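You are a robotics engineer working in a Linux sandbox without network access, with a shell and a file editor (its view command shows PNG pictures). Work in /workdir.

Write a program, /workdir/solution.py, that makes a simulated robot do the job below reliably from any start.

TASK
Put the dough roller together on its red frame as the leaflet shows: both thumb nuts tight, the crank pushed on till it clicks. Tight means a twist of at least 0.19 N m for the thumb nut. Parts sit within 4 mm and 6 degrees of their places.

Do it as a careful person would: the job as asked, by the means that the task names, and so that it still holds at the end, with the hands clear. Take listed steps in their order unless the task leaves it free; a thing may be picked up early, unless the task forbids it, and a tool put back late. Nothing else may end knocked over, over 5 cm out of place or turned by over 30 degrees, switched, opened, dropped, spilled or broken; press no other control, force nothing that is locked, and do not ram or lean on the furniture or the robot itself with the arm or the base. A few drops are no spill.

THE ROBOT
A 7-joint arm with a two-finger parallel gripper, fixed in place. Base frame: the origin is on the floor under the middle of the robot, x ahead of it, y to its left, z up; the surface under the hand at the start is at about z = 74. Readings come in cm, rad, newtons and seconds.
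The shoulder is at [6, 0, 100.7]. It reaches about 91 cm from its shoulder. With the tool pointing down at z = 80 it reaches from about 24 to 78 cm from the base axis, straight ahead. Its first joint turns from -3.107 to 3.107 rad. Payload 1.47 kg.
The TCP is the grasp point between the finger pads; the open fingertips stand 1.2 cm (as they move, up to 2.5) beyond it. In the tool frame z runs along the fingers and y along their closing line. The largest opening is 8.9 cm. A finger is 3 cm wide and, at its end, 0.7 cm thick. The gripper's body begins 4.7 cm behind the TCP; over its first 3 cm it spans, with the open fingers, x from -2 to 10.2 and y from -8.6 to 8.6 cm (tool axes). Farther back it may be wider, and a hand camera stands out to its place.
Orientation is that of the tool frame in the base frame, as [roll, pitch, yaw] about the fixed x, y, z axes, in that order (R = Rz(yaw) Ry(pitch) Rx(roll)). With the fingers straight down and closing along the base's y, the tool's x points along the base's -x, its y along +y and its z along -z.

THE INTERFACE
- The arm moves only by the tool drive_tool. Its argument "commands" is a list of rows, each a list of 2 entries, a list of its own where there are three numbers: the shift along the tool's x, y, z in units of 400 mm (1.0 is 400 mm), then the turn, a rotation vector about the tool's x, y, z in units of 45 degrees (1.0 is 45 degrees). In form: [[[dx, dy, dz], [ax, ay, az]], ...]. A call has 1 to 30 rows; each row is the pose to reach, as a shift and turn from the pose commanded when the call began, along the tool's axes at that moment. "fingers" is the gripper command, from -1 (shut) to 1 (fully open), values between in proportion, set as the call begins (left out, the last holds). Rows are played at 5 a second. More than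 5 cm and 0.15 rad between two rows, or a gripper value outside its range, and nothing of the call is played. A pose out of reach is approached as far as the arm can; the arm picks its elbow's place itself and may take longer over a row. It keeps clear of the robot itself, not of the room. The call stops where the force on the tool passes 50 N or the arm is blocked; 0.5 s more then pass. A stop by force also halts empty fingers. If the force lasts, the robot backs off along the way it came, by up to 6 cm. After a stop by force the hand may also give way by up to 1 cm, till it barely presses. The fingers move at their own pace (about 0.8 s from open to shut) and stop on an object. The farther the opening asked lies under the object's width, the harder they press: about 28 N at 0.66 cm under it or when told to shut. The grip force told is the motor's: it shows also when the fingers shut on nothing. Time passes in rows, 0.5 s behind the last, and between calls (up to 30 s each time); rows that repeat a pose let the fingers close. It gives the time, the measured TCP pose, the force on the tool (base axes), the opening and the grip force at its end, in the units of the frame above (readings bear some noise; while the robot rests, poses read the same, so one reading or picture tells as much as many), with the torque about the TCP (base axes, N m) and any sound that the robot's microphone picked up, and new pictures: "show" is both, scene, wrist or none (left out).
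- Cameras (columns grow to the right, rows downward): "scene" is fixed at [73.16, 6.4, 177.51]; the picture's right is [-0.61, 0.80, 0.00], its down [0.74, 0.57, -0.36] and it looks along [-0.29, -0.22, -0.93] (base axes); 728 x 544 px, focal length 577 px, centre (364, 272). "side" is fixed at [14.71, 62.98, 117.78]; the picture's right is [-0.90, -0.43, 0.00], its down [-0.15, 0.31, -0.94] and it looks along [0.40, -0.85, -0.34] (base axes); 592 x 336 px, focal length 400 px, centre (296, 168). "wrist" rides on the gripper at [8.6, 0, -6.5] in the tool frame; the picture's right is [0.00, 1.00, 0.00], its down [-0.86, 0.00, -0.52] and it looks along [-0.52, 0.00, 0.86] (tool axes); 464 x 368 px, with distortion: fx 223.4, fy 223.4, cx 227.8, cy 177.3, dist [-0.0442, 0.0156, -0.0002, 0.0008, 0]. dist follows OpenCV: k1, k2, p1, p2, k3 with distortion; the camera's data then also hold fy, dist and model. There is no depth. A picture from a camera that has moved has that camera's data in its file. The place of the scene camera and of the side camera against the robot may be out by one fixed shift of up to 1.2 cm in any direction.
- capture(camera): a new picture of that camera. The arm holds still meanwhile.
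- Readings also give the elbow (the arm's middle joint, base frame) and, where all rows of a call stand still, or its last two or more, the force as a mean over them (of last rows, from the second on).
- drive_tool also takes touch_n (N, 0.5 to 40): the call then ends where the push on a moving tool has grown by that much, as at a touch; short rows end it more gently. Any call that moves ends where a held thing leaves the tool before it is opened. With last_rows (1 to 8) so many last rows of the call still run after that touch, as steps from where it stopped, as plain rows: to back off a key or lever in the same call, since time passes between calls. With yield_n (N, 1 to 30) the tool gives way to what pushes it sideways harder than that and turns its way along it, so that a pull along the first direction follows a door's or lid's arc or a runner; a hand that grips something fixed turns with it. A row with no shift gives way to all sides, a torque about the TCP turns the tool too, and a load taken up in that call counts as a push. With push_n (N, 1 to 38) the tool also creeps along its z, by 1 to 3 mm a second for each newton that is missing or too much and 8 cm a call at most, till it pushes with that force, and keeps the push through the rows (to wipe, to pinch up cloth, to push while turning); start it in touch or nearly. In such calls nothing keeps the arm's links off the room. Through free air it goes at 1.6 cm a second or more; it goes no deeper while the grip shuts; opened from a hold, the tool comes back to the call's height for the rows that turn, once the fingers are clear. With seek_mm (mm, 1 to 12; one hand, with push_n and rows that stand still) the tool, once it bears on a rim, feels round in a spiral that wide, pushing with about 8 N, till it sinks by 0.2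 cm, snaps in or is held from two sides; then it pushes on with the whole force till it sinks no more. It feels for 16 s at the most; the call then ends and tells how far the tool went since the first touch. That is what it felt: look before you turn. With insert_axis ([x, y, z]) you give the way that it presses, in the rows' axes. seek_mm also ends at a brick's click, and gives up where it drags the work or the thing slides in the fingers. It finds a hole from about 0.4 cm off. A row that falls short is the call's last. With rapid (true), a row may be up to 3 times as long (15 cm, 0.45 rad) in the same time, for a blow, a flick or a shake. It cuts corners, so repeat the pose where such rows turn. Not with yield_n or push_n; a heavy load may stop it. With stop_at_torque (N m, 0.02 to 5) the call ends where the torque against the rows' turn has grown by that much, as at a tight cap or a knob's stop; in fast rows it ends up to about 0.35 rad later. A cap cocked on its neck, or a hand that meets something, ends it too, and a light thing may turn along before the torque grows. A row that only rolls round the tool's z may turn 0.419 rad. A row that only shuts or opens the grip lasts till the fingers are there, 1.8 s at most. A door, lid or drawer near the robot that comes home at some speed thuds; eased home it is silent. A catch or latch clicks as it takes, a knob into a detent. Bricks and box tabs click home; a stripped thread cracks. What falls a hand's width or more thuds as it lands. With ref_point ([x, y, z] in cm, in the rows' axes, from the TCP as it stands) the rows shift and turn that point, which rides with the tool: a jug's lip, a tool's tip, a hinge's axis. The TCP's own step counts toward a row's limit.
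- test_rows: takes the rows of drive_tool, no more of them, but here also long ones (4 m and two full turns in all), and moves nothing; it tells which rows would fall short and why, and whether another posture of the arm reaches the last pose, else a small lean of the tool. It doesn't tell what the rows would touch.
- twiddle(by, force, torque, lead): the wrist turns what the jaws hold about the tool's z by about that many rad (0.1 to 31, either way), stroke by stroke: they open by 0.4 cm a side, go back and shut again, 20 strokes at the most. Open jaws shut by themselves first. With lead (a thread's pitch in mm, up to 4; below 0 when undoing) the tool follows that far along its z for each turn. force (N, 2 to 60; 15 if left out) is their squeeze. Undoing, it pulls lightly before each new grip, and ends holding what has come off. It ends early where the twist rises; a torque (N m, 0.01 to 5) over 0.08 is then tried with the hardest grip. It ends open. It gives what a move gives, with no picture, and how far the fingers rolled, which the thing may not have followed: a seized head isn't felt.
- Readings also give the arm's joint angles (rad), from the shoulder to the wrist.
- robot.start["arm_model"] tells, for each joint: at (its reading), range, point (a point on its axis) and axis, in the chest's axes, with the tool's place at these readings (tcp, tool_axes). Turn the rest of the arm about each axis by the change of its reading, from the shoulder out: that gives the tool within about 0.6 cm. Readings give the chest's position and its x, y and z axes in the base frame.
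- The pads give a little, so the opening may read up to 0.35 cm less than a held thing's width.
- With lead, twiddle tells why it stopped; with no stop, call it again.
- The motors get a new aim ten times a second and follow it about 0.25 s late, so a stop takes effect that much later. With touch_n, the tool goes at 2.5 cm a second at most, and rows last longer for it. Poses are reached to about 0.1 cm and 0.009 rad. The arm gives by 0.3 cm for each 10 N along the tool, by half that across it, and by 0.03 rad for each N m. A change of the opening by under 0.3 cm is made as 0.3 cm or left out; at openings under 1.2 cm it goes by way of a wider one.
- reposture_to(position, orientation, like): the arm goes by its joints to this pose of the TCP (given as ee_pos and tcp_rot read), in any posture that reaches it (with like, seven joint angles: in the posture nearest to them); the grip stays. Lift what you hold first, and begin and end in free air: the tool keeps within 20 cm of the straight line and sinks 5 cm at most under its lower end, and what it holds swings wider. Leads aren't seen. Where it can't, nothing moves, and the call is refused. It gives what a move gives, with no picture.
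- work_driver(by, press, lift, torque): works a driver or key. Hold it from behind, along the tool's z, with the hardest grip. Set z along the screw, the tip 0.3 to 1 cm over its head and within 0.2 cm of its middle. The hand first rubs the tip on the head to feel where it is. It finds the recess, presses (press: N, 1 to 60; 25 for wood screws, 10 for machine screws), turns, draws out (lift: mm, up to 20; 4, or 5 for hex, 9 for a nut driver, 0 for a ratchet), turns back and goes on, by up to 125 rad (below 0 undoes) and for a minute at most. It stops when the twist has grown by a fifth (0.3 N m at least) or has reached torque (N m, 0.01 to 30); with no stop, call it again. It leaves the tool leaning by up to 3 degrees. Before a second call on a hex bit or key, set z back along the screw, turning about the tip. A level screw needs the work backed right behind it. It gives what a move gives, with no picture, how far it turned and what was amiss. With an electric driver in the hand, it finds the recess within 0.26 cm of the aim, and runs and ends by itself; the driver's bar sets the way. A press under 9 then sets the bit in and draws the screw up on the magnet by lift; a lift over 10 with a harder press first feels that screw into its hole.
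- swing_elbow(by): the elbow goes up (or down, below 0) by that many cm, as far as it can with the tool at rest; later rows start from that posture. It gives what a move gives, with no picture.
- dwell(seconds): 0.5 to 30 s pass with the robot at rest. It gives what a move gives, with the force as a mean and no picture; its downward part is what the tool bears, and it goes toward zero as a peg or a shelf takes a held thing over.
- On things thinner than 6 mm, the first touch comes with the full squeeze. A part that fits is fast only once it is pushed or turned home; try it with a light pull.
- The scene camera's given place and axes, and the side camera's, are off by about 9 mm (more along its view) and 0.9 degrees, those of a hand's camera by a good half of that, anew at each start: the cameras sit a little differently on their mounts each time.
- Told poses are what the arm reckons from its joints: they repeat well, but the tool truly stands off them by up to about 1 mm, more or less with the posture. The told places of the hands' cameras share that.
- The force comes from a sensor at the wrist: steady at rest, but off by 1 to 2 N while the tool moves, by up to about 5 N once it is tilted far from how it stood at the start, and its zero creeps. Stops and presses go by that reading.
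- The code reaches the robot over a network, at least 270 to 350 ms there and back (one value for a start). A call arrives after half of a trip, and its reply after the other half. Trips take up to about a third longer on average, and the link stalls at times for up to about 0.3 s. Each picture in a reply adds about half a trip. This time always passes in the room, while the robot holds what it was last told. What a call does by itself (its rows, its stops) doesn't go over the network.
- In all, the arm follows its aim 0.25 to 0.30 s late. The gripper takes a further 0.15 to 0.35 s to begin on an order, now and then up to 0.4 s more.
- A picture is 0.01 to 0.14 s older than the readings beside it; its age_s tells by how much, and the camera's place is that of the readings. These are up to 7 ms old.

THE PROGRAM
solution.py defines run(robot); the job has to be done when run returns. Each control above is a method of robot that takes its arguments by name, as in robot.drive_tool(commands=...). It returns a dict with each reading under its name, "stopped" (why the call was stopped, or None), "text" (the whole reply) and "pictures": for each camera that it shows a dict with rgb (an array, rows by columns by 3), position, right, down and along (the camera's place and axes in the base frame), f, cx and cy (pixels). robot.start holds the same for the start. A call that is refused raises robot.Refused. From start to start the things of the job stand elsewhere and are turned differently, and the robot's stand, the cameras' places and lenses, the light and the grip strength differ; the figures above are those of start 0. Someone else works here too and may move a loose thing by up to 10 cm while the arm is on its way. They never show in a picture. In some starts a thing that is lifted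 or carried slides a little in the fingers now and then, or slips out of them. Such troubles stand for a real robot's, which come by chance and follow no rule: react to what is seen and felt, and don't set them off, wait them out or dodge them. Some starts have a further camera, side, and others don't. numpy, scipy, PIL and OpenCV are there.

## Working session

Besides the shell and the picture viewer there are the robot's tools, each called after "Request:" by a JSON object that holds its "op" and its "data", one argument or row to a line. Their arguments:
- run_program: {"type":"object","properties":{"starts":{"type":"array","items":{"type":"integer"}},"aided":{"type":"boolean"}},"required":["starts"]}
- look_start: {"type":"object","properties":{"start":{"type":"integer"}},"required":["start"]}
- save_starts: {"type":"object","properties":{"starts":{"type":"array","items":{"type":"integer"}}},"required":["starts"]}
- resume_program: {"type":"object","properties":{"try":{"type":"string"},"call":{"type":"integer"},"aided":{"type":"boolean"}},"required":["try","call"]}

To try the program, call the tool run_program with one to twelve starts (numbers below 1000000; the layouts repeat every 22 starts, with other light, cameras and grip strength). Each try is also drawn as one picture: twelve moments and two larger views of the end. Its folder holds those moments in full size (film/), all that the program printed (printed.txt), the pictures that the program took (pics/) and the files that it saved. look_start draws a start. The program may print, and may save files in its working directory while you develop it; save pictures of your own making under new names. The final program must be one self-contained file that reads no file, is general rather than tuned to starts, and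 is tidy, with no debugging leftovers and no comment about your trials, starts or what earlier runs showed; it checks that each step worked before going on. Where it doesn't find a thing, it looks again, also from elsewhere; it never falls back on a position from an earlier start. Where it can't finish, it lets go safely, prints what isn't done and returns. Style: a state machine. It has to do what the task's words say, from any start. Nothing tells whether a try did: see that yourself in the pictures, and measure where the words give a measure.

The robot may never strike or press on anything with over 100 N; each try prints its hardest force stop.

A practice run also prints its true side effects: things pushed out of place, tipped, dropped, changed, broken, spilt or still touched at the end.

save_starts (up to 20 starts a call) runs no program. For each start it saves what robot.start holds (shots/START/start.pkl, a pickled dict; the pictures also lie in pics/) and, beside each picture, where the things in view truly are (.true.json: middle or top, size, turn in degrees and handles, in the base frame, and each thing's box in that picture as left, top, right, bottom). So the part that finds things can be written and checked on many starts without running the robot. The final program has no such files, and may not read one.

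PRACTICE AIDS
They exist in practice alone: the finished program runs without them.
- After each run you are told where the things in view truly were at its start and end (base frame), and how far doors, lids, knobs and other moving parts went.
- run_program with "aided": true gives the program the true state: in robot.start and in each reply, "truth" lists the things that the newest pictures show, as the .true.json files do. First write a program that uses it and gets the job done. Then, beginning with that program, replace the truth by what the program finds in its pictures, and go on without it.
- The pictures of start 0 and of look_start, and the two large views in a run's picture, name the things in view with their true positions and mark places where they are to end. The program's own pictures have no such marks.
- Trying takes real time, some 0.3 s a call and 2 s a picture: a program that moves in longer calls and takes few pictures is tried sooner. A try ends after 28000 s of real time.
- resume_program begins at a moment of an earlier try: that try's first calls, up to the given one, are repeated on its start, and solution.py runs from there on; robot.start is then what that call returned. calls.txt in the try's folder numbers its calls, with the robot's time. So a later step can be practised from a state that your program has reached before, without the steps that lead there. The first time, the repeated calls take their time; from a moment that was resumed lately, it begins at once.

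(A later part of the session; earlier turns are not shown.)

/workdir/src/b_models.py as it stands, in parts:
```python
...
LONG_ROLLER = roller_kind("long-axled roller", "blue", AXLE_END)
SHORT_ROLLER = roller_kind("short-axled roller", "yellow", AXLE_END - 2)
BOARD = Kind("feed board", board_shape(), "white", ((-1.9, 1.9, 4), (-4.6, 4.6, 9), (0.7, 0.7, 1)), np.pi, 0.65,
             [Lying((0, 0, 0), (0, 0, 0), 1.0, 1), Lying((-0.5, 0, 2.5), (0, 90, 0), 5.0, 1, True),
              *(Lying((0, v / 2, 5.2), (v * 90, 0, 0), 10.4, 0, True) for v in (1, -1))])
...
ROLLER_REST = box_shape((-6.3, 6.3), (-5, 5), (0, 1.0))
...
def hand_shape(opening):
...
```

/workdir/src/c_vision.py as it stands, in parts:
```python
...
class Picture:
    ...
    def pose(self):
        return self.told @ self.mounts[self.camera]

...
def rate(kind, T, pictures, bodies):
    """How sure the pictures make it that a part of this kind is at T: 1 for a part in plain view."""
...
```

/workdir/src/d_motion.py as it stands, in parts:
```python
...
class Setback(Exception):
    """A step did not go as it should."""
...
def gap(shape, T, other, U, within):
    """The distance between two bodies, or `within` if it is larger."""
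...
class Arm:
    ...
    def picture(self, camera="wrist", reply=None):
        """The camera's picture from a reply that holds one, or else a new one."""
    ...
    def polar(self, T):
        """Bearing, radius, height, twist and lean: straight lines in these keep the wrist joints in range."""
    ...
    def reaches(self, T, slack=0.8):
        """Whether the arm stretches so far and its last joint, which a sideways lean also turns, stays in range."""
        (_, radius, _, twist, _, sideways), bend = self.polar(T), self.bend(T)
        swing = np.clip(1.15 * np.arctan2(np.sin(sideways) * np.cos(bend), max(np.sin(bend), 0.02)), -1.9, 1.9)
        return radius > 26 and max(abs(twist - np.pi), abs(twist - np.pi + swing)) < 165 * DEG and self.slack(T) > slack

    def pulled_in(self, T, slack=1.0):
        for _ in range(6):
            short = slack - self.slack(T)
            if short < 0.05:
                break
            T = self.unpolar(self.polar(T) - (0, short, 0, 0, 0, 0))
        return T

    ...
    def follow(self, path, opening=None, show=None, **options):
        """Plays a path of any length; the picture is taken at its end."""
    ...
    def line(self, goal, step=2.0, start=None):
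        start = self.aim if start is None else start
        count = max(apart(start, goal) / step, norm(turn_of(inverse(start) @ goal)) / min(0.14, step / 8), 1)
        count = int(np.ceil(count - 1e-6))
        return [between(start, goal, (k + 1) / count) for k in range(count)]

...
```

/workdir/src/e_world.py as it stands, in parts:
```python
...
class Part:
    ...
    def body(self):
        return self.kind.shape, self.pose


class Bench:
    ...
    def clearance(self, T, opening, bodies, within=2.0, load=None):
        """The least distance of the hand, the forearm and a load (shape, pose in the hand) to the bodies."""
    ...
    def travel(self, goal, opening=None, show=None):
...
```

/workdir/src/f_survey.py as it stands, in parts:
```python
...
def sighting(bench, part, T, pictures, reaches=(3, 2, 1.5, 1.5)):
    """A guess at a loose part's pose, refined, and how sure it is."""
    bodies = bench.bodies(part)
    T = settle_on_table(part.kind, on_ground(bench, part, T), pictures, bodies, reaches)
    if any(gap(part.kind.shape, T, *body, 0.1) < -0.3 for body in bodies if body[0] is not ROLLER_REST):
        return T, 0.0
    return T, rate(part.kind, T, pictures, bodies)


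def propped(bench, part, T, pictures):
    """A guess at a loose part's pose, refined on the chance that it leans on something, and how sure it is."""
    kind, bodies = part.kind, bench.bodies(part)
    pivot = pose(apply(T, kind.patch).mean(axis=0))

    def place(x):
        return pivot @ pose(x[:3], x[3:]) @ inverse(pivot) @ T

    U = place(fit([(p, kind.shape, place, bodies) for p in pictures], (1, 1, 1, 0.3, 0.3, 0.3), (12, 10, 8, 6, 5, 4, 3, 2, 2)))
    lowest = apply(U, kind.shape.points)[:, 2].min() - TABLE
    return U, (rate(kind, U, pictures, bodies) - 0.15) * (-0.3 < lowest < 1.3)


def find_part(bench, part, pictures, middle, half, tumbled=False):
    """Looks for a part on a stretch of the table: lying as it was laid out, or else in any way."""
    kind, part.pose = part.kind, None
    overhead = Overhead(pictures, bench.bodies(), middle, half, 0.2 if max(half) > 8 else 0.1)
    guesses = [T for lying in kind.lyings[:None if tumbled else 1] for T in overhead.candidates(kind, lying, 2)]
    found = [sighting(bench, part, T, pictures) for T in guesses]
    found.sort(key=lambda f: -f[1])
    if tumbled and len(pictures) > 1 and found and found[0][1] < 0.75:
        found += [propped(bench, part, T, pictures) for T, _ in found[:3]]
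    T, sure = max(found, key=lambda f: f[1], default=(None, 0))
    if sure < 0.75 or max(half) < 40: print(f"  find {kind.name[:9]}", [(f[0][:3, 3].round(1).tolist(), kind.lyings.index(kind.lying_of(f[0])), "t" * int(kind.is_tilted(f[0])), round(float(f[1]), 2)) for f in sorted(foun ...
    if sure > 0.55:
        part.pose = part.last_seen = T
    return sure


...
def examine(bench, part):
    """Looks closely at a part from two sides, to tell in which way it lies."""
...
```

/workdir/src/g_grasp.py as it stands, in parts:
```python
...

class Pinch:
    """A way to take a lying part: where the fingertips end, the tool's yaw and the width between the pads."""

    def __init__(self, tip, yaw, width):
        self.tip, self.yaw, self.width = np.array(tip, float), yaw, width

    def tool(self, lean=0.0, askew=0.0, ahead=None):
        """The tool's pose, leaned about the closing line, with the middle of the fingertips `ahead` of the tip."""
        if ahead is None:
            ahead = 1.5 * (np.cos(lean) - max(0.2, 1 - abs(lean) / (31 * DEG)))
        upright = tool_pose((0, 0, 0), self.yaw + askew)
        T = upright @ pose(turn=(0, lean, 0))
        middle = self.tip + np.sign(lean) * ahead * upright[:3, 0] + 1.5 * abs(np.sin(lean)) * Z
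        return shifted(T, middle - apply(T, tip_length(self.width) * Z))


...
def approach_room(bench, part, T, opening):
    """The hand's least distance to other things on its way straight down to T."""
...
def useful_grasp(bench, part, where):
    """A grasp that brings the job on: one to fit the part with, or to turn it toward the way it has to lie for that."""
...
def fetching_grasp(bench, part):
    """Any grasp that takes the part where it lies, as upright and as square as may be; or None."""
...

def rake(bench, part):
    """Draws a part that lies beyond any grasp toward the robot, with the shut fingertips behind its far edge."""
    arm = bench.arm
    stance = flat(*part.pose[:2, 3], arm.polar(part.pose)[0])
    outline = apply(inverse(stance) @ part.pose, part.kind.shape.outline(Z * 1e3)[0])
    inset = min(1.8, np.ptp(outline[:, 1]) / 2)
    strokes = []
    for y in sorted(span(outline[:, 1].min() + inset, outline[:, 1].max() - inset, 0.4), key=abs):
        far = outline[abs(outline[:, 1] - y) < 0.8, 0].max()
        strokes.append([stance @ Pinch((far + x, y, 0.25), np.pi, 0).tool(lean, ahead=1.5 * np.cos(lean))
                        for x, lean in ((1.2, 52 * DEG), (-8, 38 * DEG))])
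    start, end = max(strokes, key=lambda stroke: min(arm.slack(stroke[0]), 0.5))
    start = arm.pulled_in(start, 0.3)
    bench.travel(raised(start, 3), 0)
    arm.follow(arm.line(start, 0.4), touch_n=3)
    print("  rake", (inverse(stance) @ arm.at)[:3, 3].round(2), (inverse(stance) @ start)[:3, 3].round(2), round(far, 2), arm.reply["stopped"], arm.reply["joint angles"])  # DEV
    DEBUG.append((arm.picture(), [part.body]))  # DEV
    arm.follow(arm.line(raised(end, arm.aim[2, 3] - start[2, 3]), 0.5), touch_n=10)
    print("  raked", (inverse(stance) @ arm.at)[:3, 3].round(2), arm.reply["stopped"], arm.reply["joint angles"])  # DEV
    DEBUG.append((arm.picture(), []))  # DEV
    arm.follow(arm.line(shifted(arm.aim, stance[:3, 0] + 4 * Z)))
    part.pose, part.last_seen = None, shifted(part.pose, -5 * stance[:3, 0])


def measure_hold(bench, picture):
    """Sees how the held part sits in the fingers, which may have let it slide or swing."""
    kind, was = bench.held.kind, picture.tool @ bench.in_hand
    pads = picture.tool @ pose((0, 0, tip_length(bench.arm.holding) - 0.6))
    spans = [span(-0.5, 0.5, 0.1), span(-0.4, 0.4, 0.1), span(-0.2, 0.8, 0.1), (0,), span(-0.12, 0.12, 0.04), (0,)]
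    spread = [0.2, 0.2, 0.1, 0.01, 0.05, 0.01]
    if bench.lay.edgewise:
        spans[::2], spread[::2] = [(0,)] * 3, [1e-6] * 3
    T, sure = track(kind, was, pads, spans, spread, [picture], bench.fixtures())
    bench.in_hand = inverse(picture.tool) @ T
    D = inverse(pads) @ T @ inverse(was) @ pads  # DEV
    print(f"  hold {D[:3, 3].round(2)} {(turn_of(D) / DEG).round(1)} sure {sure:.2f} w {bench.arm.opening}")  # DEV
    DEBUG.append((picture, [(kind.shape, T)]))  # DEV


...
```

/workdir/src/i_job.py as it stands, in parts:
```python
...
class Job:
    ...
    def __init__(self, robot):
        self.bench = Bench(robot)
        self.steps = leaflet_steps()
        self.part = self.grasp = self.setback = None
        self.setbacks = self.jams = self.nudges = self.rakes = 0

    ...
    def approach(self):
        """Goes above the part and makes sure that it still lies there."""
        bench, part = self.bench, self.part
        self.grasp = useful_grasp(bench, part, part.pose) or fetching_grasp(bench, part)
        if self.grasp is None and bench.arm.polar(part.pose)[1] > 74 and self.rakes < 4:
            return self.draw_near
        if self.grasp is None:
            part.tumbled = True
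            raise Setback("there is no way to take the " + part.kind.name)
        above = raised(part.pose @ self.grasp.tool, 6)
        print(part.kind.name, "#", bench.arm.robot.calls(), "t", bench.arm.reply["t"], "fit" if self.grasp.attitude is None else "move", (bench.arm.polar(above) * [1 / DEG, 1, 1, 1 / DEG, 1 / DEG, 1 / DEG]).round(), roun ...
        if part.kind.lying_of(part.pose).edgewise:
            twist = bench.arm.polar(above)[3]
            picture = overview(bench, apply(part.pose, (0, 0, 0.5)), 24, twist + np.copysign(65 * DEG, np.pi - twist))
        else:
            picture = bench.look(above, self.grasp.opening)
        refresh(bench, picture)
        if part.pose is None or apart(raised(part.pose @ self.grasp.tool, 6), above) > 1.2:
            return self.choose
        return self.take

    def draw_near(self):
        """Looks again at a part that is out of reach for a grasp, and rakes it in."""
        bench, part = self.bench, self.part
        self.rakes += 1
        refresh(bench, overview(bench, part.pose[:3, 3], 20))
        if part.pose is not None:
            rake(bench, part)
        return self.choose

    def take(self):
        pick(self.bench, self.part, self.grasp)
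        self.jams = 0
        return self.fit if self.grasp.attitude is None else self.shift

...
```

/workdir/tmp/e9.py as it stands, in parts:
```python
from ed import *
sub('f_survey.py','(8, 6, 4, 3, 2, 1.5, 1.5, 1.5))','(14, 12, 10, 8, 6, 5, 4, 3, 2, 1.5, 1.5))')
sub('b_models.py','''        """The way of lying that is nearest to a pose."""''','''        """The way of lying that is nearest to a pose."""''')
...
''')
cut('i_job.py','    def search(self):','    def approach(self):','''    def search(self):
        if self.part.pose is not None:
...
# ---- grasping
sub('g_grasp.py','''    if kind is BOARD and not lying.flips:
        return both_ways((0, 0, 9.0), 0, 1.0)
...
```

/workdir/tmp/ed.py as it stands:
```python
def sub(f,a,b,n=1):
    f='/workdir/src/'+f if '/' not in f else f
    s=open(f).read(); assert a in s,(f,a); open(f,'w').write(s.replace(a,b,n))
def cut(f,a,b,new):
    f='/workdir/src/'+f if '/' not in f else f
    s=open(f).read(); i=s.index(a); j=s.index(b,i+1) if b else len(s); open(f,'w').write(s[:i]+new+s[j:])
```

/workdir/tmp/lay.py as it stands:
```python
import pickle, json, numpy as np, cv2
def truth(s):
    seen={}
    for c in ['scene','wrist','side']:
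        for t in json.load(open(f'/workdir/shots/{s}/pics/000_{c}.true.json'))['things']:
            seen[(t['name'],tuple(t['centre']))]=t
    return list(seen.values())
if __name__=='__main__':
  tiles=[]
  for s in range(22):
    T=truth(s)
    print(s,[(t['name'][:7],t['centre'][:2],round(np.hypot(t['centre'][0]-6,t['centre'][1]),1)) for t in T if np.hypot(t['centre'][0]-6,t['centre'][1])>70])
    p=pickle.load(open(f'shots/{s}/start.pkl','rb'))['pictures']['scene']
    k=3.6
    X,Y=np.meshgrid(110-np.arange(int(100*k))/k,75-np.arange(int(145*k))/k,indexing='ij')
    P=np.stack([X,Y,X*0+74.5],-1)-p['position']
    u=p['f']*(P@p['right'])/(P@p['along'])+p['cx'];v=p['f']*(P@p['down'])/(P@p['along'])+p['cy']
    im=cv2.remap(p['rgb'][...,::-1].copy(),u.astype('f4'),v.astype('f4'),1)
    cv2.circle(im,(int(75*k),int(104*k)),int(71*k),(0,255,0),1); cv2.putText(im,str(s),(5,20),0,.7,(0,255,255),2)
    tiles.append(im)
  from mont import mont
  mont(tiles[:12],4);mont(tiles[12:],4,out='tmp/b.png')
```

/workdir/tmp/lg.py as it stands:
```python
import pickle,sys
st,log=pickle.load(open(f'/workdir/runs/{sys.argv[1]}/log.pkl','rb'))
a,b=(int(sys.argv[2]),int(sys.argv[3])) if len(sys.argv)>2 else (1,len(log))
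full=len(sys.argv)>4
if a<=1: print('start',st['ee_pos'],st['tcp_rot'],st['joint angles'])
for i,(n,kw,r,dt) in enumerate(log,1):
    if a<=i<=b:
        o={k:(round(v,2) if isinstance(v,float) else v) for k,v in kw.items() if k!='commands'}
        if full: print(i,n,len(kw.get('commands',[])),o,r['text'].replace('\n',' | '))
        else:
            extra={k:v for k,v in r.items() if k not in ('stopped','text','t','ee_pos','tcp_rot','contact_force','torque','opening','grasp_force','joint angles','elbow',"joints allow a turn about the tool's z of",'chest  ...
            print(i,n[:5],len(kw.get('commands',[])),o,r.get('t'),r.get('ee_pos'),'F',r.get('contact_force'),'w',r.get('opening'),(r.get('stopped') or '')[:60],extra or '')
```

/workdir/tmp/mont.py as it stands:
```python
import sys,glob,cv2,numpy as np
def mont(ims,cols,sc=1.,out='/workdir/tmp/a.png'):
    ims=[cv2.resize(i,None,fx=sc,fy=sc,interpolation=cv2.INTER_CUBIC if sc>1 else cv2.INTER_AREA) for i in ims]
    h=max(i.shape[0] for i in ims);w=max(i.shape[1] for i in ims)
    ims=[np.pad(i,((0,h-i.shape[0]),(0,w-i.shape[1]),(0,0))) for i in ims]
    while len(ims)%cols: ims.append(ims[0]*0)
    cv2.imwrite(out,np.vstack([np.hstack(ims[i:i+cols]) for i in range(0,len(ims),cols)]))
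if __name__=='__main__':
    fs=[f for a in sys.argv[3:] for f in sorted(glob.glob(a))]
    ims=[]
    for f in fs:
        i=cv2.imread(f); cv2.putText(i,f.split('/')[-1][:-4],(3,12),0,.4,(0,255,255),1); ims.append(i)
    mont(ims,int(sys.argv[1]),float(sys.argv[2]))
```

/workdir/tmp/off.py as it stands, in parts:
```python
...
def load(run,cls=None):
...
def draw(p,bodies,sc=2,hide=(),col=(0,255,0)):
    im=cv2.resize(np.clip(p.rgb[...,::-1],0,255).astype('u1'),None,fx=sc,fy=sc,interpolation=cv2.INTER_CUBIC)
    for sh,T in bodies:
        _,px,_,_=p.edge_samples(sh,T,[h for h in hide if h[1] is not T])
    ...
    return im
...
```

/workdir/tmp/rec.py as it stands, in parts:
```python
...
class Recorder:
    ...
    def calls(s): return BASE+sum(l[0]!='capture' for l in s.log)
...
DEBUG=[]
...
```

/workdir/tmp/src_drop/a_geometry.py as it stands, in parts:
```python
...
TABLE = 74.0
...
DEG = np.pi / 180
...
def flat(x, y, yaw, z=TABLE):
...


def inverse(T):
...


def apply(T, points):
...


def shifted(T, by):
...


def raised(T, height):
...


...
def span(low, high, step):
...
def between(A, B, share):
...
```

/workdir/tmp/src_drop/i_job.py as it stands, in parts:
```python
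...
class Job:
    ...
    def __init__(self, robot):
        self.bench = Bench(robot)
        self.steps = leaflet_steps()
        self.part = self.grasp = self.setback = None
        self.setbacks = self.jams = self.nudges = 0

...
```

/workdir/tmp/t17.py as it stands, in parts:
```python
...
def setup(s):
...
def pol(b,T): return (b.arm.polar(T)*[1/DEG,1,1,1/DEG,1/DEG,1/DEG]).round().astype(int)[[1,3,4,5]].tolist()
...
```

```bash
cd /workdir; cat runs/018_start41/out.txt | cut -c1-170 | sed -n '/feed board #/,$p' | head -62
```

```text
feed board # 139 t 394.6 move [ -5.  70.  82. 170.   0.   0.] 6.5
  took [-0.04 -0.04] sure 0.90 w 5.02
  hold [ 0.01 -0.03 -0.06] [-0.1  0.   0.1] sure 0.79 w 5.02
feed board # 149 t 420.2 move [-46.  59.  83. 180. -24.  -0.] 6.5
  see feed boar moved 0.30 sure 0.76
  took [-0.14 -0.06] sure 0.77 w 5.02
  hold [-0.02  0.05 -0.01] [-0.1  0.1 -0.1] sure 0.93 w 5.02
feed board # 159 t 444.2 fit [-47.  53.  92. 181.  15.   0.] 2.5
  hold [0.   0.17 0.  ] [0.7 0.  0.4] sure 0.62 w 0.99
  frame [0.03 0.02] -0.02
  slide [0.01 0.   0.01] [-0.   0.5  0. ] sure 0.90 frame 0.49 [0.65 0.84]
  lowered [ 0.03  0.06 -0.01] want -0.05 F [-0.1  0.6  0.8]
  pulled [0.02 0.16 0.02] F [ 0.3 -0.3  0.7] w 0.99 False
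  seated [ 0.05 -0.16  0.02] [-0.1 -1.1  0.3] sure 0.96
  rake [ 1.07 -4.08  3.13] [ 1.18 -3.9   2.93] 4.02 stopped in row 8: the force on the tool changed by as much as was asked; the commanded pose now lies on the row's line
  raked [-6.88 -4.13  3.34] None [-0.576, 1.054, -0.051, 1.285, 0.316, 0.148, -0.304]
  find feed boar [([76.8, -44.0, 74.0], 0, '', 1.14), ([80.2, -43.9, 74.0], 0, '', 0.36)]
feed board # 182 t 509.1 move [-34.  80.  83. 216.  28.  20.] 6.5
  took [ 0.02 -0.03] sure 0.87 w 5.02
  hold [ 0.06 -0.14 -0.  ] [-0.2 -3.5  0.1] sure 0.80 w 5.02
feed board # 192 t 535.2 fit [-43.  56.  92. 180.  15.   0.] 2.5
setback: the part has left the fingers
  lost at [ 7.3 -0.1 11.1] # 199
  find feed boar [([72.7, -12.6, 79.2], 3, '', 0.36), ([72.7, -12.6, 79.2], 2, '', 0.35)]
  find feed boar [([56.6, -27.0, 76.5], 1, '', 0.18), ([52.5, -19.2, 76.5], 1, '', 0.17)]
  find feed boar [([74.5, -15.1, 79.2], 2, '', 0.26), ([74.4, -15.1, 79.2], 3, '', 0.25)]
  find feed boar [([72.7, -9.5, 76.5], 1, '', 0.31), ([72.8, -9.4, 79.2], 3, '', 0.19)]
  find feed boar [([74.9, 30.5, 76.5], 1, '', 0.38), ([70.5, 30.4, 76.5], 1, '', 0.29)]
  find feed boar [([72.0, -6.5, 80.1], 3, 't', 0.3), ([74.9, 30.5, 76.5], 1, '', 0.29)]
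  find feed boar [([38.7, -18.4, 76.5], 1, '', 0.2), ([37.0, -19.2, 74.0], 0, '', 0.18)]
  find feed boar [([28.2, -30.7, 76.5], 1, '', 0.18), ([28.2, -34.0, 76.5], 1, '', 0.16)]
  find feed boar [([59.5, 30.7, 76.5], 1, '', 0.41), ([32.4, 13.7, 76.5], 1, '', 0.28)]
  find feed boar [([59.5, 30.7, 76.5], 1, '', 0.36), ([59.8, 30.1, 77.4], 1, 't', 0.23)]
  find feed boar [([69.6, -43.9, 74.0], 0, '', 0.19), ([62.3, -49.5, 76.5], 1, '', 0.17)]
  find feed boar [([59.6, -69.4, 76.5], 1, '', 0.18), ([55.5, -56.7, 79.2], 2, '', 0.15)]
  find feed boar [([48.4, -57.1, 76.5], 1, '', 0.23), ([22.5, -60.7, 74.0], 0, '', 0.21)]
  find feed boar [([27.1, -54.8, 76.5], 1, '', 0.13), ([27.0, -50.1, 76.5], 1, '', 0.13)]
setback: the feed board is not to be seen
  find feed boar [([72.7, -12.7, 79.2], 2, '', 0.36), ([72.7, -12.7, 79.2], 3, '', 0.36)]
  find feed boar [([59.0, -27.6, 76.5], 1, '', 0.17), ([56.4, -27.1, 76.5], 1, '', 0.16)]
  find feed boar [([75.4, -12.4, 76.5], 1, '', 0.25), ([74.5, -15.1, 79.2], 3, '', 0.24)]
  find feed boar [([72.7, -9.5, 76.5], 1, '', 0.31), ([72.8, -9.5, 79.2], 3, '', 0.19)]
  find feed boar [([74.8, 30.5, 76.5], 1, '', 0.37), ([73.5, -5.3, 76.5], 1, '', 0.27)]
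  find feed boar [([72.0, -6.6, 80.1], 2, 't', 0.31), ([74.9, 30.5, 76.5], 1, '', 0.29)]
  find feed boar [([38.6, -6.9, 79.2], 3, '', 0.2), ([38.5, -19.0, 76.5], 1, '', 0.15)]
  find feed boar [([28.1, -26.3, 76.5], 1, '', 0.17), ([28.2, -31.6, 76.5], 1, '', 0.15)]
  find feed boar [([32.4, 13.7, 76.5], 1, '', 0.26), ([28.0, 13.4, 74.0], 0, '', 0.21)]
  find feed boar [([59.5, 30.7, 76.5], 1, '', 0.34), ([59.7, 30.2, 77.0], 1, '', 0.25)]
  find feed boar [([72.1, -46.4, 76.5], 1, '', 0.2), ([69.8, -43.8, 74.0], 0, '', 0.18)]
  find feed boar [([55.8, -53.6, 76.5], 1, '', 0.12), ([81.6, -70.4, 74.0], 0, '', 0.12)]
  find feed boar [([48.1, -53.7, 76.5], 1, '', 0.31), ([47.7, -56.7, 76.5], 1, '', 0.29)]
  find feed boar [([41.8, -32.7, 74.0], 0, '', 0.14), ([27.1, -54.7, 76.5], 1, '', 0.14)]
setback: the feed board is not to be seen
  find feed boar [([72.7, -12.7, 79.2], 3, '', 0.38), ([72.7, -12.6, 79.2], 2, '', 0.36)]
  find feed boar [([56.2, 0.4, 76.5], 1, '', 0.21), ([54.8, -26.7, 74.0], 0, '', 0.13)]
  find feed boar [([60.9, -24.0, 76.5], 1, '', 0.31), ([74.5, -15.1, 79.2], 3, '', 0.24)]
  find feed boar [([72.7, -9.4, 76.5], 1, '', 0.28), ([72.8, -9.4, 79.2], 2, '', 0.19)]
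  find feed boar [([74.9, 30.5, 76.5], 1, '', 0.39), ([71.1, 30.4, 76.5], 1, '', 0.27)]
  find feed boar [([74.9, 30.5, 76.5], 1, '', 0.29), ([72.0, -6.6, 80.1], 2, 't', 0.28)]
  find feed boar [([40.9, -17.7, 76.5], 1, '', 0.19), ([38.3, -17.0, 74.0], 0, '', 0.17)]
  find feed boar [([28.2, -30.9, 76.5], 1, '', 0.17), ([28.2, -33.9, 76.5], 1, '', 0.16)]
  find feed boar [([59.5, 30.7, 76.5], 1, '', 0.42), ([32.3, 13.3, 76.5], 1, '', 0.28)]
```

View /workdir/runs/018_start30/film.png

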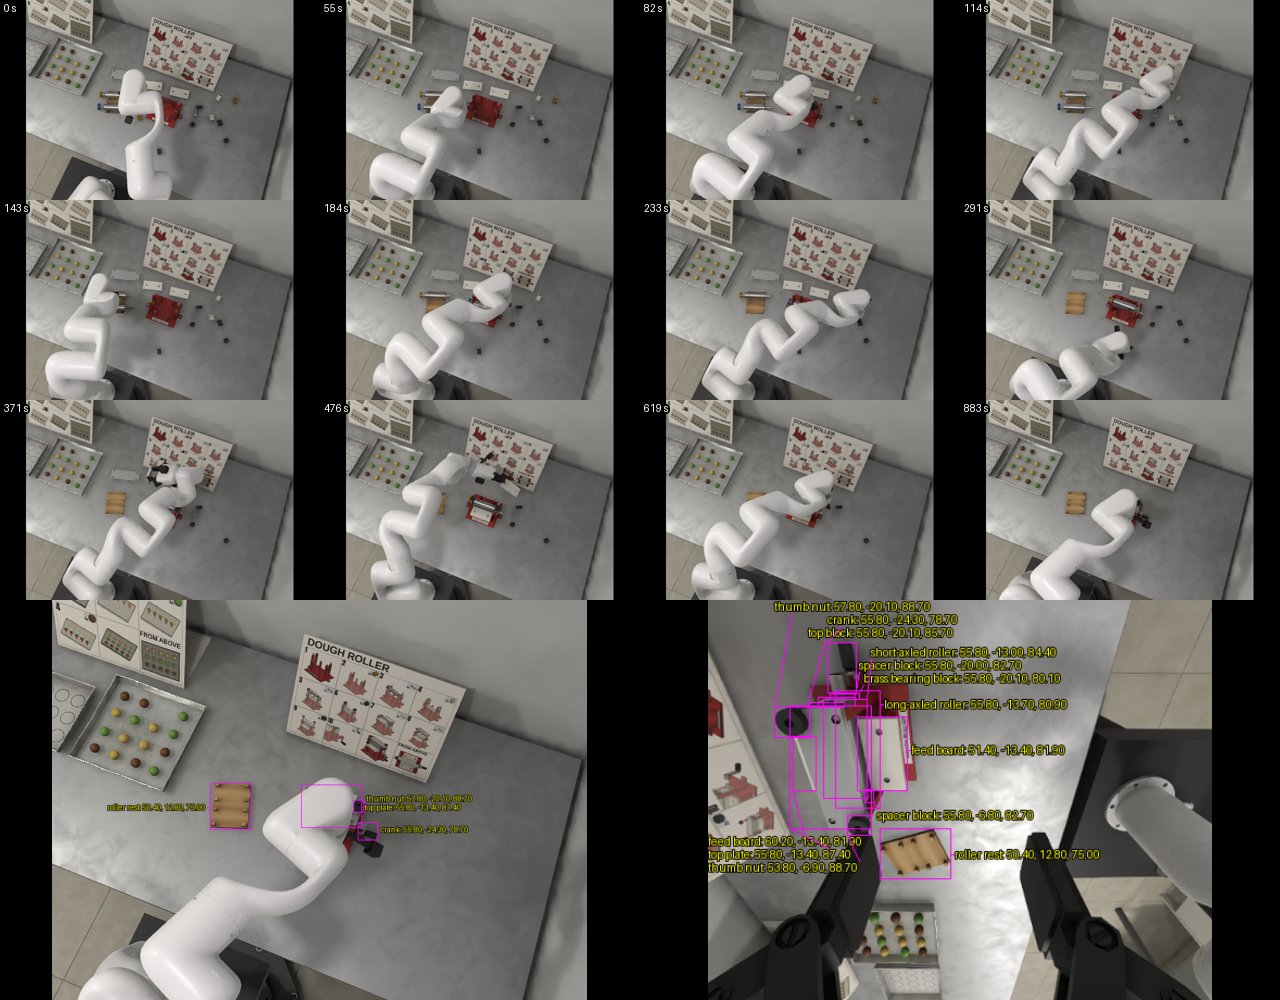

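```bash
cd /workdir/tmp; cat > t32.py <<'E'
from off import *
st,log=pickle.load(open('/workdir/runs/018_start41/log.pkl','rb'))
pickle.dump((st,log[:225]),open('/workdir/runs/018_start41/log.pkl','wb'))
b,pics,log=load('018_start41')
W=[p for p in pics if p.call>=200][:6]; print([(p.call,p.camera,p.tool[:3,3].round()) for p in W])
ims=[cv2.resize(draw(p,[],1),(556,441)) for p in W]
cv2.imwrite('m.jpg',np.vstack([np.hstack(ims[:3]),np.hstack(ims[3:])]))
E
python3 t32.py; python3 lg.py 018_start41 198 206 | cut -c1-180
```

```text
[(202, 'wrist', array([69., -7., 87.])), (205, 'wrist', array([ 72., -14.,  94.])), (206, 'wrist', array([ 69., -21.,  93.])), (207, 'wrist', array([71., -7., 93.])), (208, 'wrist', array([ 75., -22.,  94.])), (209, 'wrist', array([ 71., -28.,  93.]))]
198 drive 8 {'touch_n': 4} 544.6 [46.23, -37.83, 86.14] F [-0.1, -0.1, 0.0] w 2.48  
199 drive 5 {'show': 'none', 'fingers': -1.0} 546.9 [46.23, -37.83, 86.15] F [-0.2, -0.2, 0.2] w 0.99  
200 drive 2 {} 548.1 [46.23, -37.85, 90.1] F [-0.1, -0.1, -0.5] w 0.99  
201 drive 17 {} 552.7 [74.08, -18.54, 91.05] F [0.0, 0.1, -0.1] w 0.99  
202 drive 17 {'show': 'wrist'} 556.3 [68.71, -6.76, 86.58] F [-0.1, -0.1, -0.1] w 0.0 stopped in row 15: the held thing left the tool; the command 
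203 drive 4 {'fingers': -0.64} 558.6 [68.72, -6.76, 86.59] F [0.2, 0.2, -0.1] w 1.58  
204 drive 5 {} 560.5 [68.67, -6.78, 96.0] F [-0.1, 0.1, 0.1] w 1.58  
205 drive 18 {'show': 'wrist', 'fingers': 1.0} 565.1 [72.27, -14.49, 93.97] F [-0.1, -0.2, 0.2] w 8.88  
206 drive 12 {'show': 'wrist', 'fingers': 1.0} 571.1 [68.51, -20.52, 93.17] F [-0.4, -0.3, 0.2] w 8.88  
```

View /workdir/tmp/m.jpg

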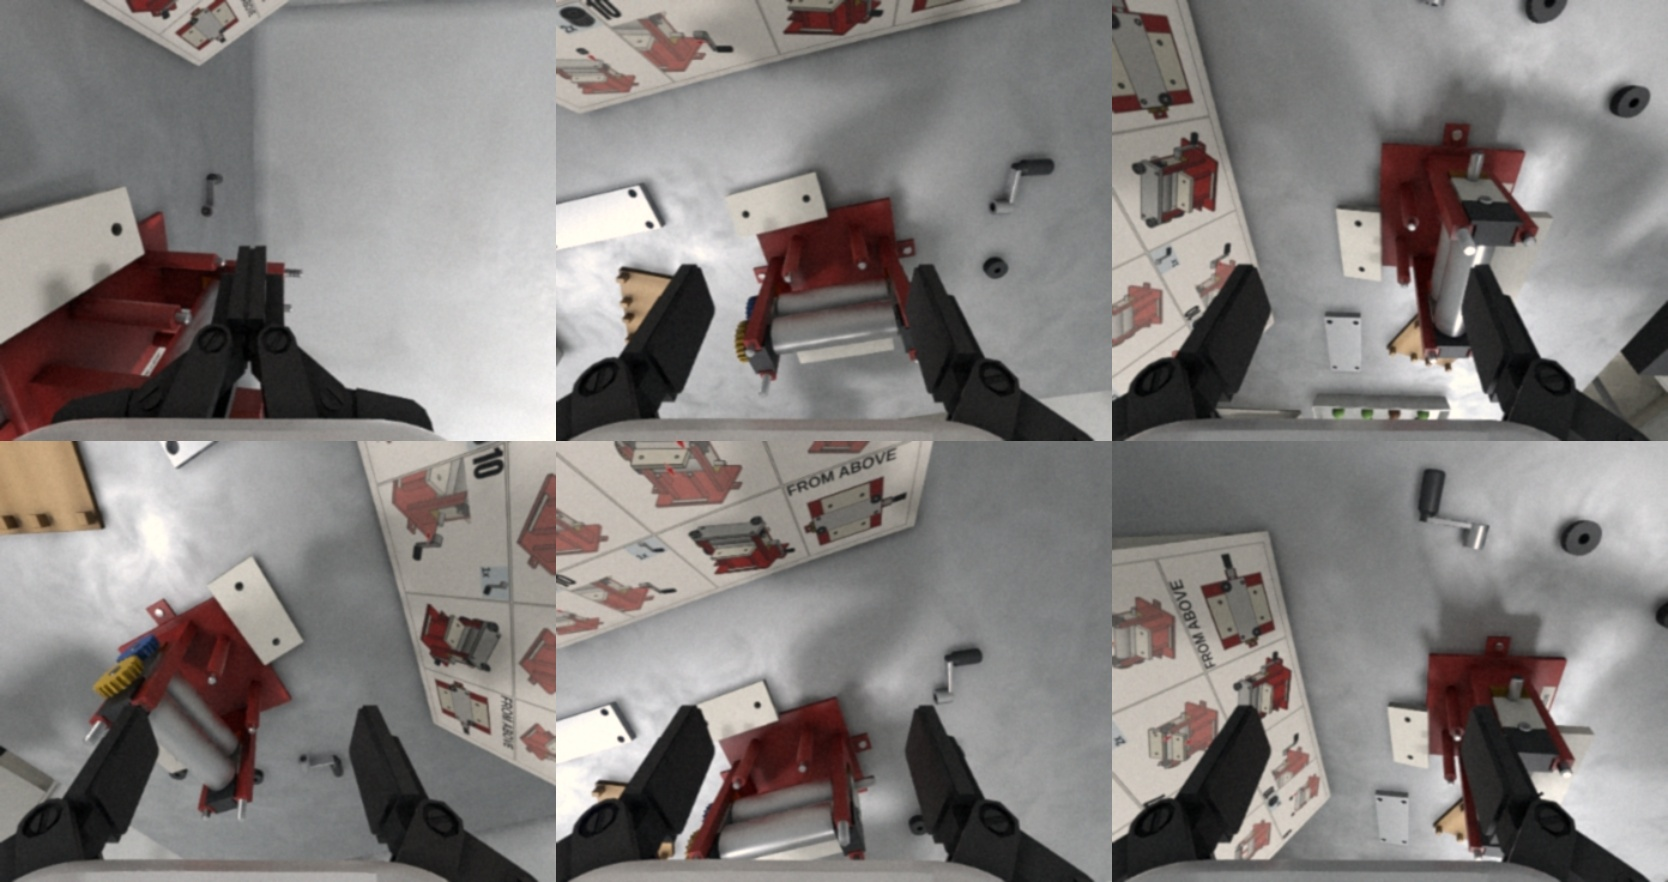

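```bash
cd /workdir/tmp; cat > e11.py <<'E'
from ed import *
sub('f_survey.py','''    if any(gap(part.kind.shape, T, *body, 0.1) < -0.3 for body in bodies if body[0] is not ROLLER_REST):
        return T, 0.0
''','')
sub('f_survey.py','''    lowest = apply(U, kind.shape.points)[:, 2].min() - TABLE
    return U, (rate(kind, U, pictures, bodies) - 0.15) * (-0.3 < lowest < 1.3)
''','''    return U, rate(kind, U, pictures, bodies) - 0.12


def can_rest(bench, part, T):
    """Whether the part, at this pose, would be borne by something and sunk in nothing."""
    shape = part.kind.shape
    gaps = [gap(shape, T, *body, 0.5) for body in bench.bodies(part) if body[0] is not ROLLER_REST]
    lowest = apply(T, shape.points)[:, 2].min() - TABLE
    return min(gaps + [lowest]) > -0.3 and min(gaps + [lowest - 0.7 * (part.kind in (LONG_ROLLER, SHORT_ROLLER))]) < 0.35
''')
cut('f_survey.py','''    found = [sighting(bench, part, T, pictures) for T in guesses]''','''    if sure < 0.75 or max(half)''','''    found = sorted((sighting(bench, part, T, pictures) for T in guesses), key=lambda f: -f[1])
    if tumbled and len(pictures) > 1 and not any(sure > 0.8 and can_rest(bench, part, T) for T, sure in found):
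        found += [propped(bench, part, T, pictures) for T, _ in found[:4]]
    T, sure = max((f for f in found if can_rest(bench, part, f[0])), key=lambda f: f[1], default=(None, 0))
''')
cut('g_grasp.py','def rake(','def measure_hold(','''def headings(bench, part):
    """The directions in which a part can slide, those toward room and easy reach first."""
    shape, bodies, ways = part.kind.shape, bench.bodies(part), []
    for heading in span(0, 345, 15) * DEG:
        slide = [shifted(part.pose, apply(flat(0, 0, heading, 0), (way, 0, 0))) for way in (0, 1, 2, 3.5, 5, 6.5, RAKING)]
        rooms = [min(gap(shape, T, *body, 5) for body in bodies) for T in slide]
        if min(rooms) > min(rooms[0], 0) - 0.15:
            ways.append((max(abs(bench.arm.polar(slide[-1])[1] - 54), 10) - 2 * rooms[-1], heading))
    return [heading for _, heading in sorted(ways)]


def strokes(bench, part):
    """The tool's poses at both ends of strokes by which the shut fingertips could push a part along."""
    outline = apply(part.pose, part.kind.shape.outline(Z * 1e3)[0])
    for heading, height in itertools.product(headings(bench, part), (0.25, 0.9)):
        stance = flat(*outline[:, :2].mean(axis=0), heading + np.pi)
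        points = apply(inverse(stance), outline[outline[:, 2] > TABLE + height + 0.15])
        reach = max(np.ptp(points[:, 1]) / 2 - 1.8, 0) if len(points) else 0
        for y, lean, yaw in itertools.product({0, -reach, reach}, (0, 25 * DEG, 52 * DEG), span(0, 270, 90) * DEG):
            behind = points[abs(points[:, 1] - y) < 0.8, 0]
            if len(behind):
                yield [stance @ Pinch((behind.max() + x, y, height), yaw, 0).tool(share * lean, ahead=1.5 * np.cos(lean))
                       for x, share in ((2.2 - 1.1 * lean, 1), (-RAKING, 0.73))]


def rake(bench, part):
    """Pushes a part that cannot be taken where it lies toward a better place."""
    arm, others = bench.arm, bench.bodies(part)
    for start, end in strokes(bench, part):
        if not arm.reaches(start, -0.4) or not arm.reaches(end):
            continue
        start = arm.pulled_in(start, 0.3)
        if approach_room(bench, part, start, 0) > 0.25 and gap(hand_shape(0), start, *part.body, 1) > -0.2 \\
                and all(bench.clearance(T, 0, others, 0.5) > 0.25 for T in arm.line(end, 1.0, start) + [raised(end, 4)]):
            break
    else:
        raise Setback("there is no way to take the " + part.kind.name)
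    print("  rake", (inverse(bench.frame) @ start)[:3, 3].round(1), (inverse(bench.frame) @ end)[:3, 3].round(1), (arm.polar(start) * [1 / DEG, 1, 1, 1 / DEG, 1 / DEG, 1 / DEG]).round(), "#", arm.robot.calls())  # DEV
    bench.travel(raised(start, 5), 0)
    arm.follow(arm.line(raised(start, 2)) + arm.line(start, 0.4, raised(start, 2)), touch_n=3)
    DEBUG.append((arm.picture(), [part.body]))  # DEV
    arm.follow(arm.line(raised(end, arm.aim[2, 3] - start[2, 3]), 0.5), touch_n=8)
    print("  raked", (arm.at - end)[:3, 3].round(2), arm.reply["stopped"])  # DEV
    DEBUG.append((arm.picture(), []))  # DEV
    arm.follow(arm.line(raised(between(arm.aim, start, 0.05), 5)))
    part.pose, part.last_seen, part.tumbled = None, shifted(part.pose, 0.6 * (end - start)[:3, 3]), True


''')
sub('g_grasp.py','''class Pinch:''','''RAKING = 8.0


class Pinch:''')
cut('i_job.py','''        if self.grasp is None and bench.arm.polar''','''        above = raised(''','''        if self.grasp is None:
            return self.push_aside
''')
cut('i_job.py','    def draw_near(self):','    def take(self):','''    def push_aside(self):
        """Looks again at a part that no grasp suits, and pushes it to a better place."""
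        bench, part = self.bench, self.part
        bench.shunned = []
        examine(bench, part)
        if part.pose is not None and fetching_grasp(bench, part) is None:
            rake(bench, part)
        return self.choose

''')
sub('i_job.py','self.jams = self.nudges = self.rakes = 0','self.jams = self.nudges = 0')
E
python3 e11.py; cat > t33.py <<'E'
from t17 import *
def state(run,n):
    b,pics,log=load(run); d=pickle.load(open(sorted(glob.glob(f'/workdir/runs/{run}/state{n:02d}*'))[0],'rb'))
    b.frame,b.leaflet,b.rest=d['frame'],d['leaflet'],d['rest']; b.arm.mounts.update(d['mounts'])
    for p,v in zip(b.parts,d['parts']): p.pose,p.fitted,p.last_seen,p.tumbled=v
    return b,{p.call:p for p in pics if p.camera=='wrist'},log
if __name__=='__main__':
    b,W,log=state('018_start41',9); part=next(p for p in b.parts if p.kind is BOARD and not p.fitted); b.arm.robot.calls=lambda:0
    t=time.time(); find_part(b,part,[W[205]],(68,-13),(24,24),True); print(time.time()-t)
    t=time.time(); find_part(b,part,[W[205],W[206],W[207]],(68,-13),(24,24),True); print(time.time()-t,part.pose)
    for f in (lambda:useful_grasp(b,part,part.pose),lambda:fetching_grasp(b,part)):
        t=time.time(); g=f(); print(time.time()-t,g and (pol(b,part.pose@g.tool),g.opening,g.askew,(inverse(b.frame)@part.pose@g.tool)[:3,3]))
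    class Stop(Exception): pass
    def stop(*a): raise Stop()
    b.travel=stop
    t=time.time()
    try: rake(b,part)
    except Stop: print(time.time()-t)
    b,st=setup(19); b.travel=stop; b.arm.robot.calls=lambda:0; part=max([p for p in b.parts if p.kind is BOARD],key=lambda p:b.arm.polar(p.pose)[1]); t=time.time()
    try: rake(b,part)
    except Stop: print(time.time()-t,(inverse(b.frame)@part.pose)[:3,3])
E
python3 t33.py
```

```text
  find feed boar [([69.8, -9.0, 74.0], 0, '', 0.53), ([72.7, -12.7, 79.2], 3, '', 0.36)]
2.913452386856079
  find feed boar [([69.9, -9.1, 74.5], 0, 't', 0.86), ([70.1, -9.0, 74.0], 0, '', 0.5)]
3.936809778213501 [[ 0.981 -0.06   0.183 69.913]
 [ 0.059  0.998  0.012 -9.058]
 [-0.184 -0.001  0.983 74.454]
 [ 0.     0.     0.     1.   ]]
0.03145432472229004 ([64, 101, -5, -35], np.float64(6.5), 0.0, array([9.349, 8.757, 3.246]))
0.6803030967712402 ([66, 105, -10, -3], np.float64(6.5), 0.0, array([9.726, 0.438, 2.837]))
  rake [ 7.  11.6  2.7] [14.2  4.4  2.7] [ -2.  62.  77. 137.  -0.   0.] # 0
0.9293844699859619
  rake [ 15.1 -26.5   2.9] [ 10.8 -34.7   3.1] [-31.  82.  77. 181.  52.   1.] # 0
0.3075854778289795 [ 16.3 -31.3   0. ]
```

```bash
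cd /workdir; ls; ls src tmp | head -120; wc -l src/*.py; cat tmp/build.sh; cat tmp/d3.py; cat tmp/rec.py
```

```text
pics
runs
shots
solution.py
src
start0
tmp
src:
a_geometry.py
b_models.py
c_vision.py
d_motion.py
e_world.py
f_survey.py
g_grasp.py
h_fitting.py
i_job.py

tmp:
a.png
b.png
ba.py
build.sh
c.png
cases_017_start28.pkl
cases_017_start29.pkl
cases_017_start38.pkl
cases_017_start41.pkl
d1.py
d2.py
d3.py
d4.py
d5.py
d6.py
dm.py
e1.py
e10.py
e11.py
e2.py
e3.py
e4.py
e5.py
e6.py
e7.py
e8.py
e9.py
ed.py
fr.pkl
fr.py
fr2.pkl
fr2.py
kin.py
lay.py
lf.py
lg.py
lib0.py
m.jpg
mont.py
off.py
ov.py
pa.py
rec.py
replay.py
sc0.png
sc12.png
sc18.png
sc6.png
src_drop
st.py
t1.py
t10.py
t11.py
t12.py
t13.py
t14.py
t15.py
t16.py
t17.py
t18.py
t19.py
t2.py
t20.py
t21.py
t22.py
t23.py
t24.py
t25.py
t26.py
t27.py
t28.py
t29.py
t3.py
t30.py
t31.py
t32.py
t33.py
t4.py
t5.py
t6.py
t7.py
t8.py
t9.py
w0.png
w12.png
  184 src/a_geometry.py
  247 src/b_models.py
  282 src/c_vision.py
  179 src/d_motion.py
  147 src/e_world.py
  197 src/f_survey.py
  310 src/g_grasp.py
  235 src/h_fitting.py
  145 src/i_job.py
 1926 total
#!/bin/bash
# usage: build.sh devrun.py
cd /workdir
(for f in src/*.py; do cat $f; echo; echo; done; cat tmp/rec.py $1) > solution.py
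python3 -c "import ast;ast.parse(open('solution.py').read())"
VERBOSE=False
def prepare(job): return job.survey
def run(robot):
    import sys
    robot=Recorder(robot); np.set_printoptions(suppress=True)
    out=sys.stdout; sys.stdout=open('out.txt','w',buffering=1)
    try:
        job=Job(robot); job.run(prepare(job))
    except Exception:
        traceback.print_exc(file=sys.stdout); traceback.print_exc(limit=-1,file=out)
    finally:
        sys.stdout=out
        print('done',sum(s.done for s in job.steps),'setbacks',[l.strip()[9:50] for l in open('out.txt') if l.startswith('setback')])
        robot.save(); dump_debug()


# ---- development only
import pickle, time, traceback
class Watchdog(Exception): pass
LIMIT=[560,2700]
class Recorder:
    def __init__(s, robot):
        s._r=robot; s.start=robot.start; s.Refused=robot.Refused; s.log=[]; s.t0=time.time(); s.alarm()
    def __getattr__(s, name):
        def call(**kw):
            if len(s.log)>=LIMIT[0] or time.time()-s.t0>LIMIT[1]: raise Watchdog('limit')
            t=time.time(); r=getattr(s._r,name)(**kw); s.log.append((name,kw,r,time.time()-t))
            if VERBOSE:
                o={k:v for k,v in kw.items() if k!='commands'}
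                extra={k:v for k,v in r.items() if k not in ('stopped','text','t','ee_pos','tcp_rot','contact_force','torque','opening','grasp_force','joint angles','elbow',"joints allow a turn about the tool's z of",'chest position','chest axes','pictures','truth','taken','mean force') and not k.startswith('stopped in')}
                print(f"  #{len(s.log)+BASE}",name[:5],len(kw.get('commands',[])),o,'->',r.get('t'),r.get('ee_pos'),'F',r.get('contact_force'),'w',r.get('opening'),(r.get('stopped') or '')[:70],extra or '')
            return r
        return call
    def alarm(s):
        import signal
        def ring(*a): raise Watchdog('alarm')
        try: signal.signal(signal.SIGALRM,ring); signal.alarm(LIMIT[1]+60)
        except Exception as e: print('no alarm',e)
    def calls(s): return BASE+sum(l[0]!='capture' for l in s.log)
    def keep(s,job):
        b=job.bench
        pickle.dump(dict(call=s.calls(),frame=b.frame,leaflet=b.leaflet,rest=b.rest,mounts=b.arm.mounts,aim=b.arm.aim,shoulder=b.arm.shoulder,
            parts=[(p.pose,p.fitted,p.last_seen,p.tumbled) for p in b.parts],steps=[(t.done,t.seat,None) for t in job.steps]),open(f'state{sum(t.done for t in job.steps):02d}_{s.calls()}.pkl','wb'))
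    def save(s):
        pickle.dump((s.start,s.log),open('log.pkl','wb')); print('real',round(time.time()-s.t0),'in calls',round(sum(l[3] for l in s.log)))
VERBOSE=True; BASE=0
DEBUG=[]
def dump_debug():
    for i,(p,bodies) in enumerate(DEBUG[:150]):
        sc=2; im=cv2.resize((255*(np.clip(p.rgb[...,::-1],0,255)/255)**.75).astype('u1'),None,fx=sc,fy=sc,interpolation=cv2.INTER_CUBIC)
        for k,(sh,T) in enumerate(bodies):
            _,px,_,_=p.edge_samples(sh,T,[b for b in bodies if b[1] is not T])
            for u,v in (px+.5)*sc-.5: cv2.circle(im,(int(round(u)),int(round(v))),0 if k else 1,(255,255,0) if k else (0,255,0),-1)
        cv2.imwrite(f'dbg{i:03d}.jpg',im)
def restore(job,path):
    global BASE
    d=pickle.load(open(path,'rb')); b=job.bench; BASE=d['call']
    b.frame,b.leaflet,b.rest=d['frame'],d['leaflet'],d['rest']; b.arm.mounts.update(d['mounts']); b.arm.aim=d['aim']; b.arm.shoulder=d['shoulder']
    for p,v in zip(b.parts,d['parts']): p.pose,p.fitted,p.last_seen,p.tumbled=v
    for t,(done,seat,k) in zip(job.steps,d['steps']): t.done,t.seat=done,seat
```

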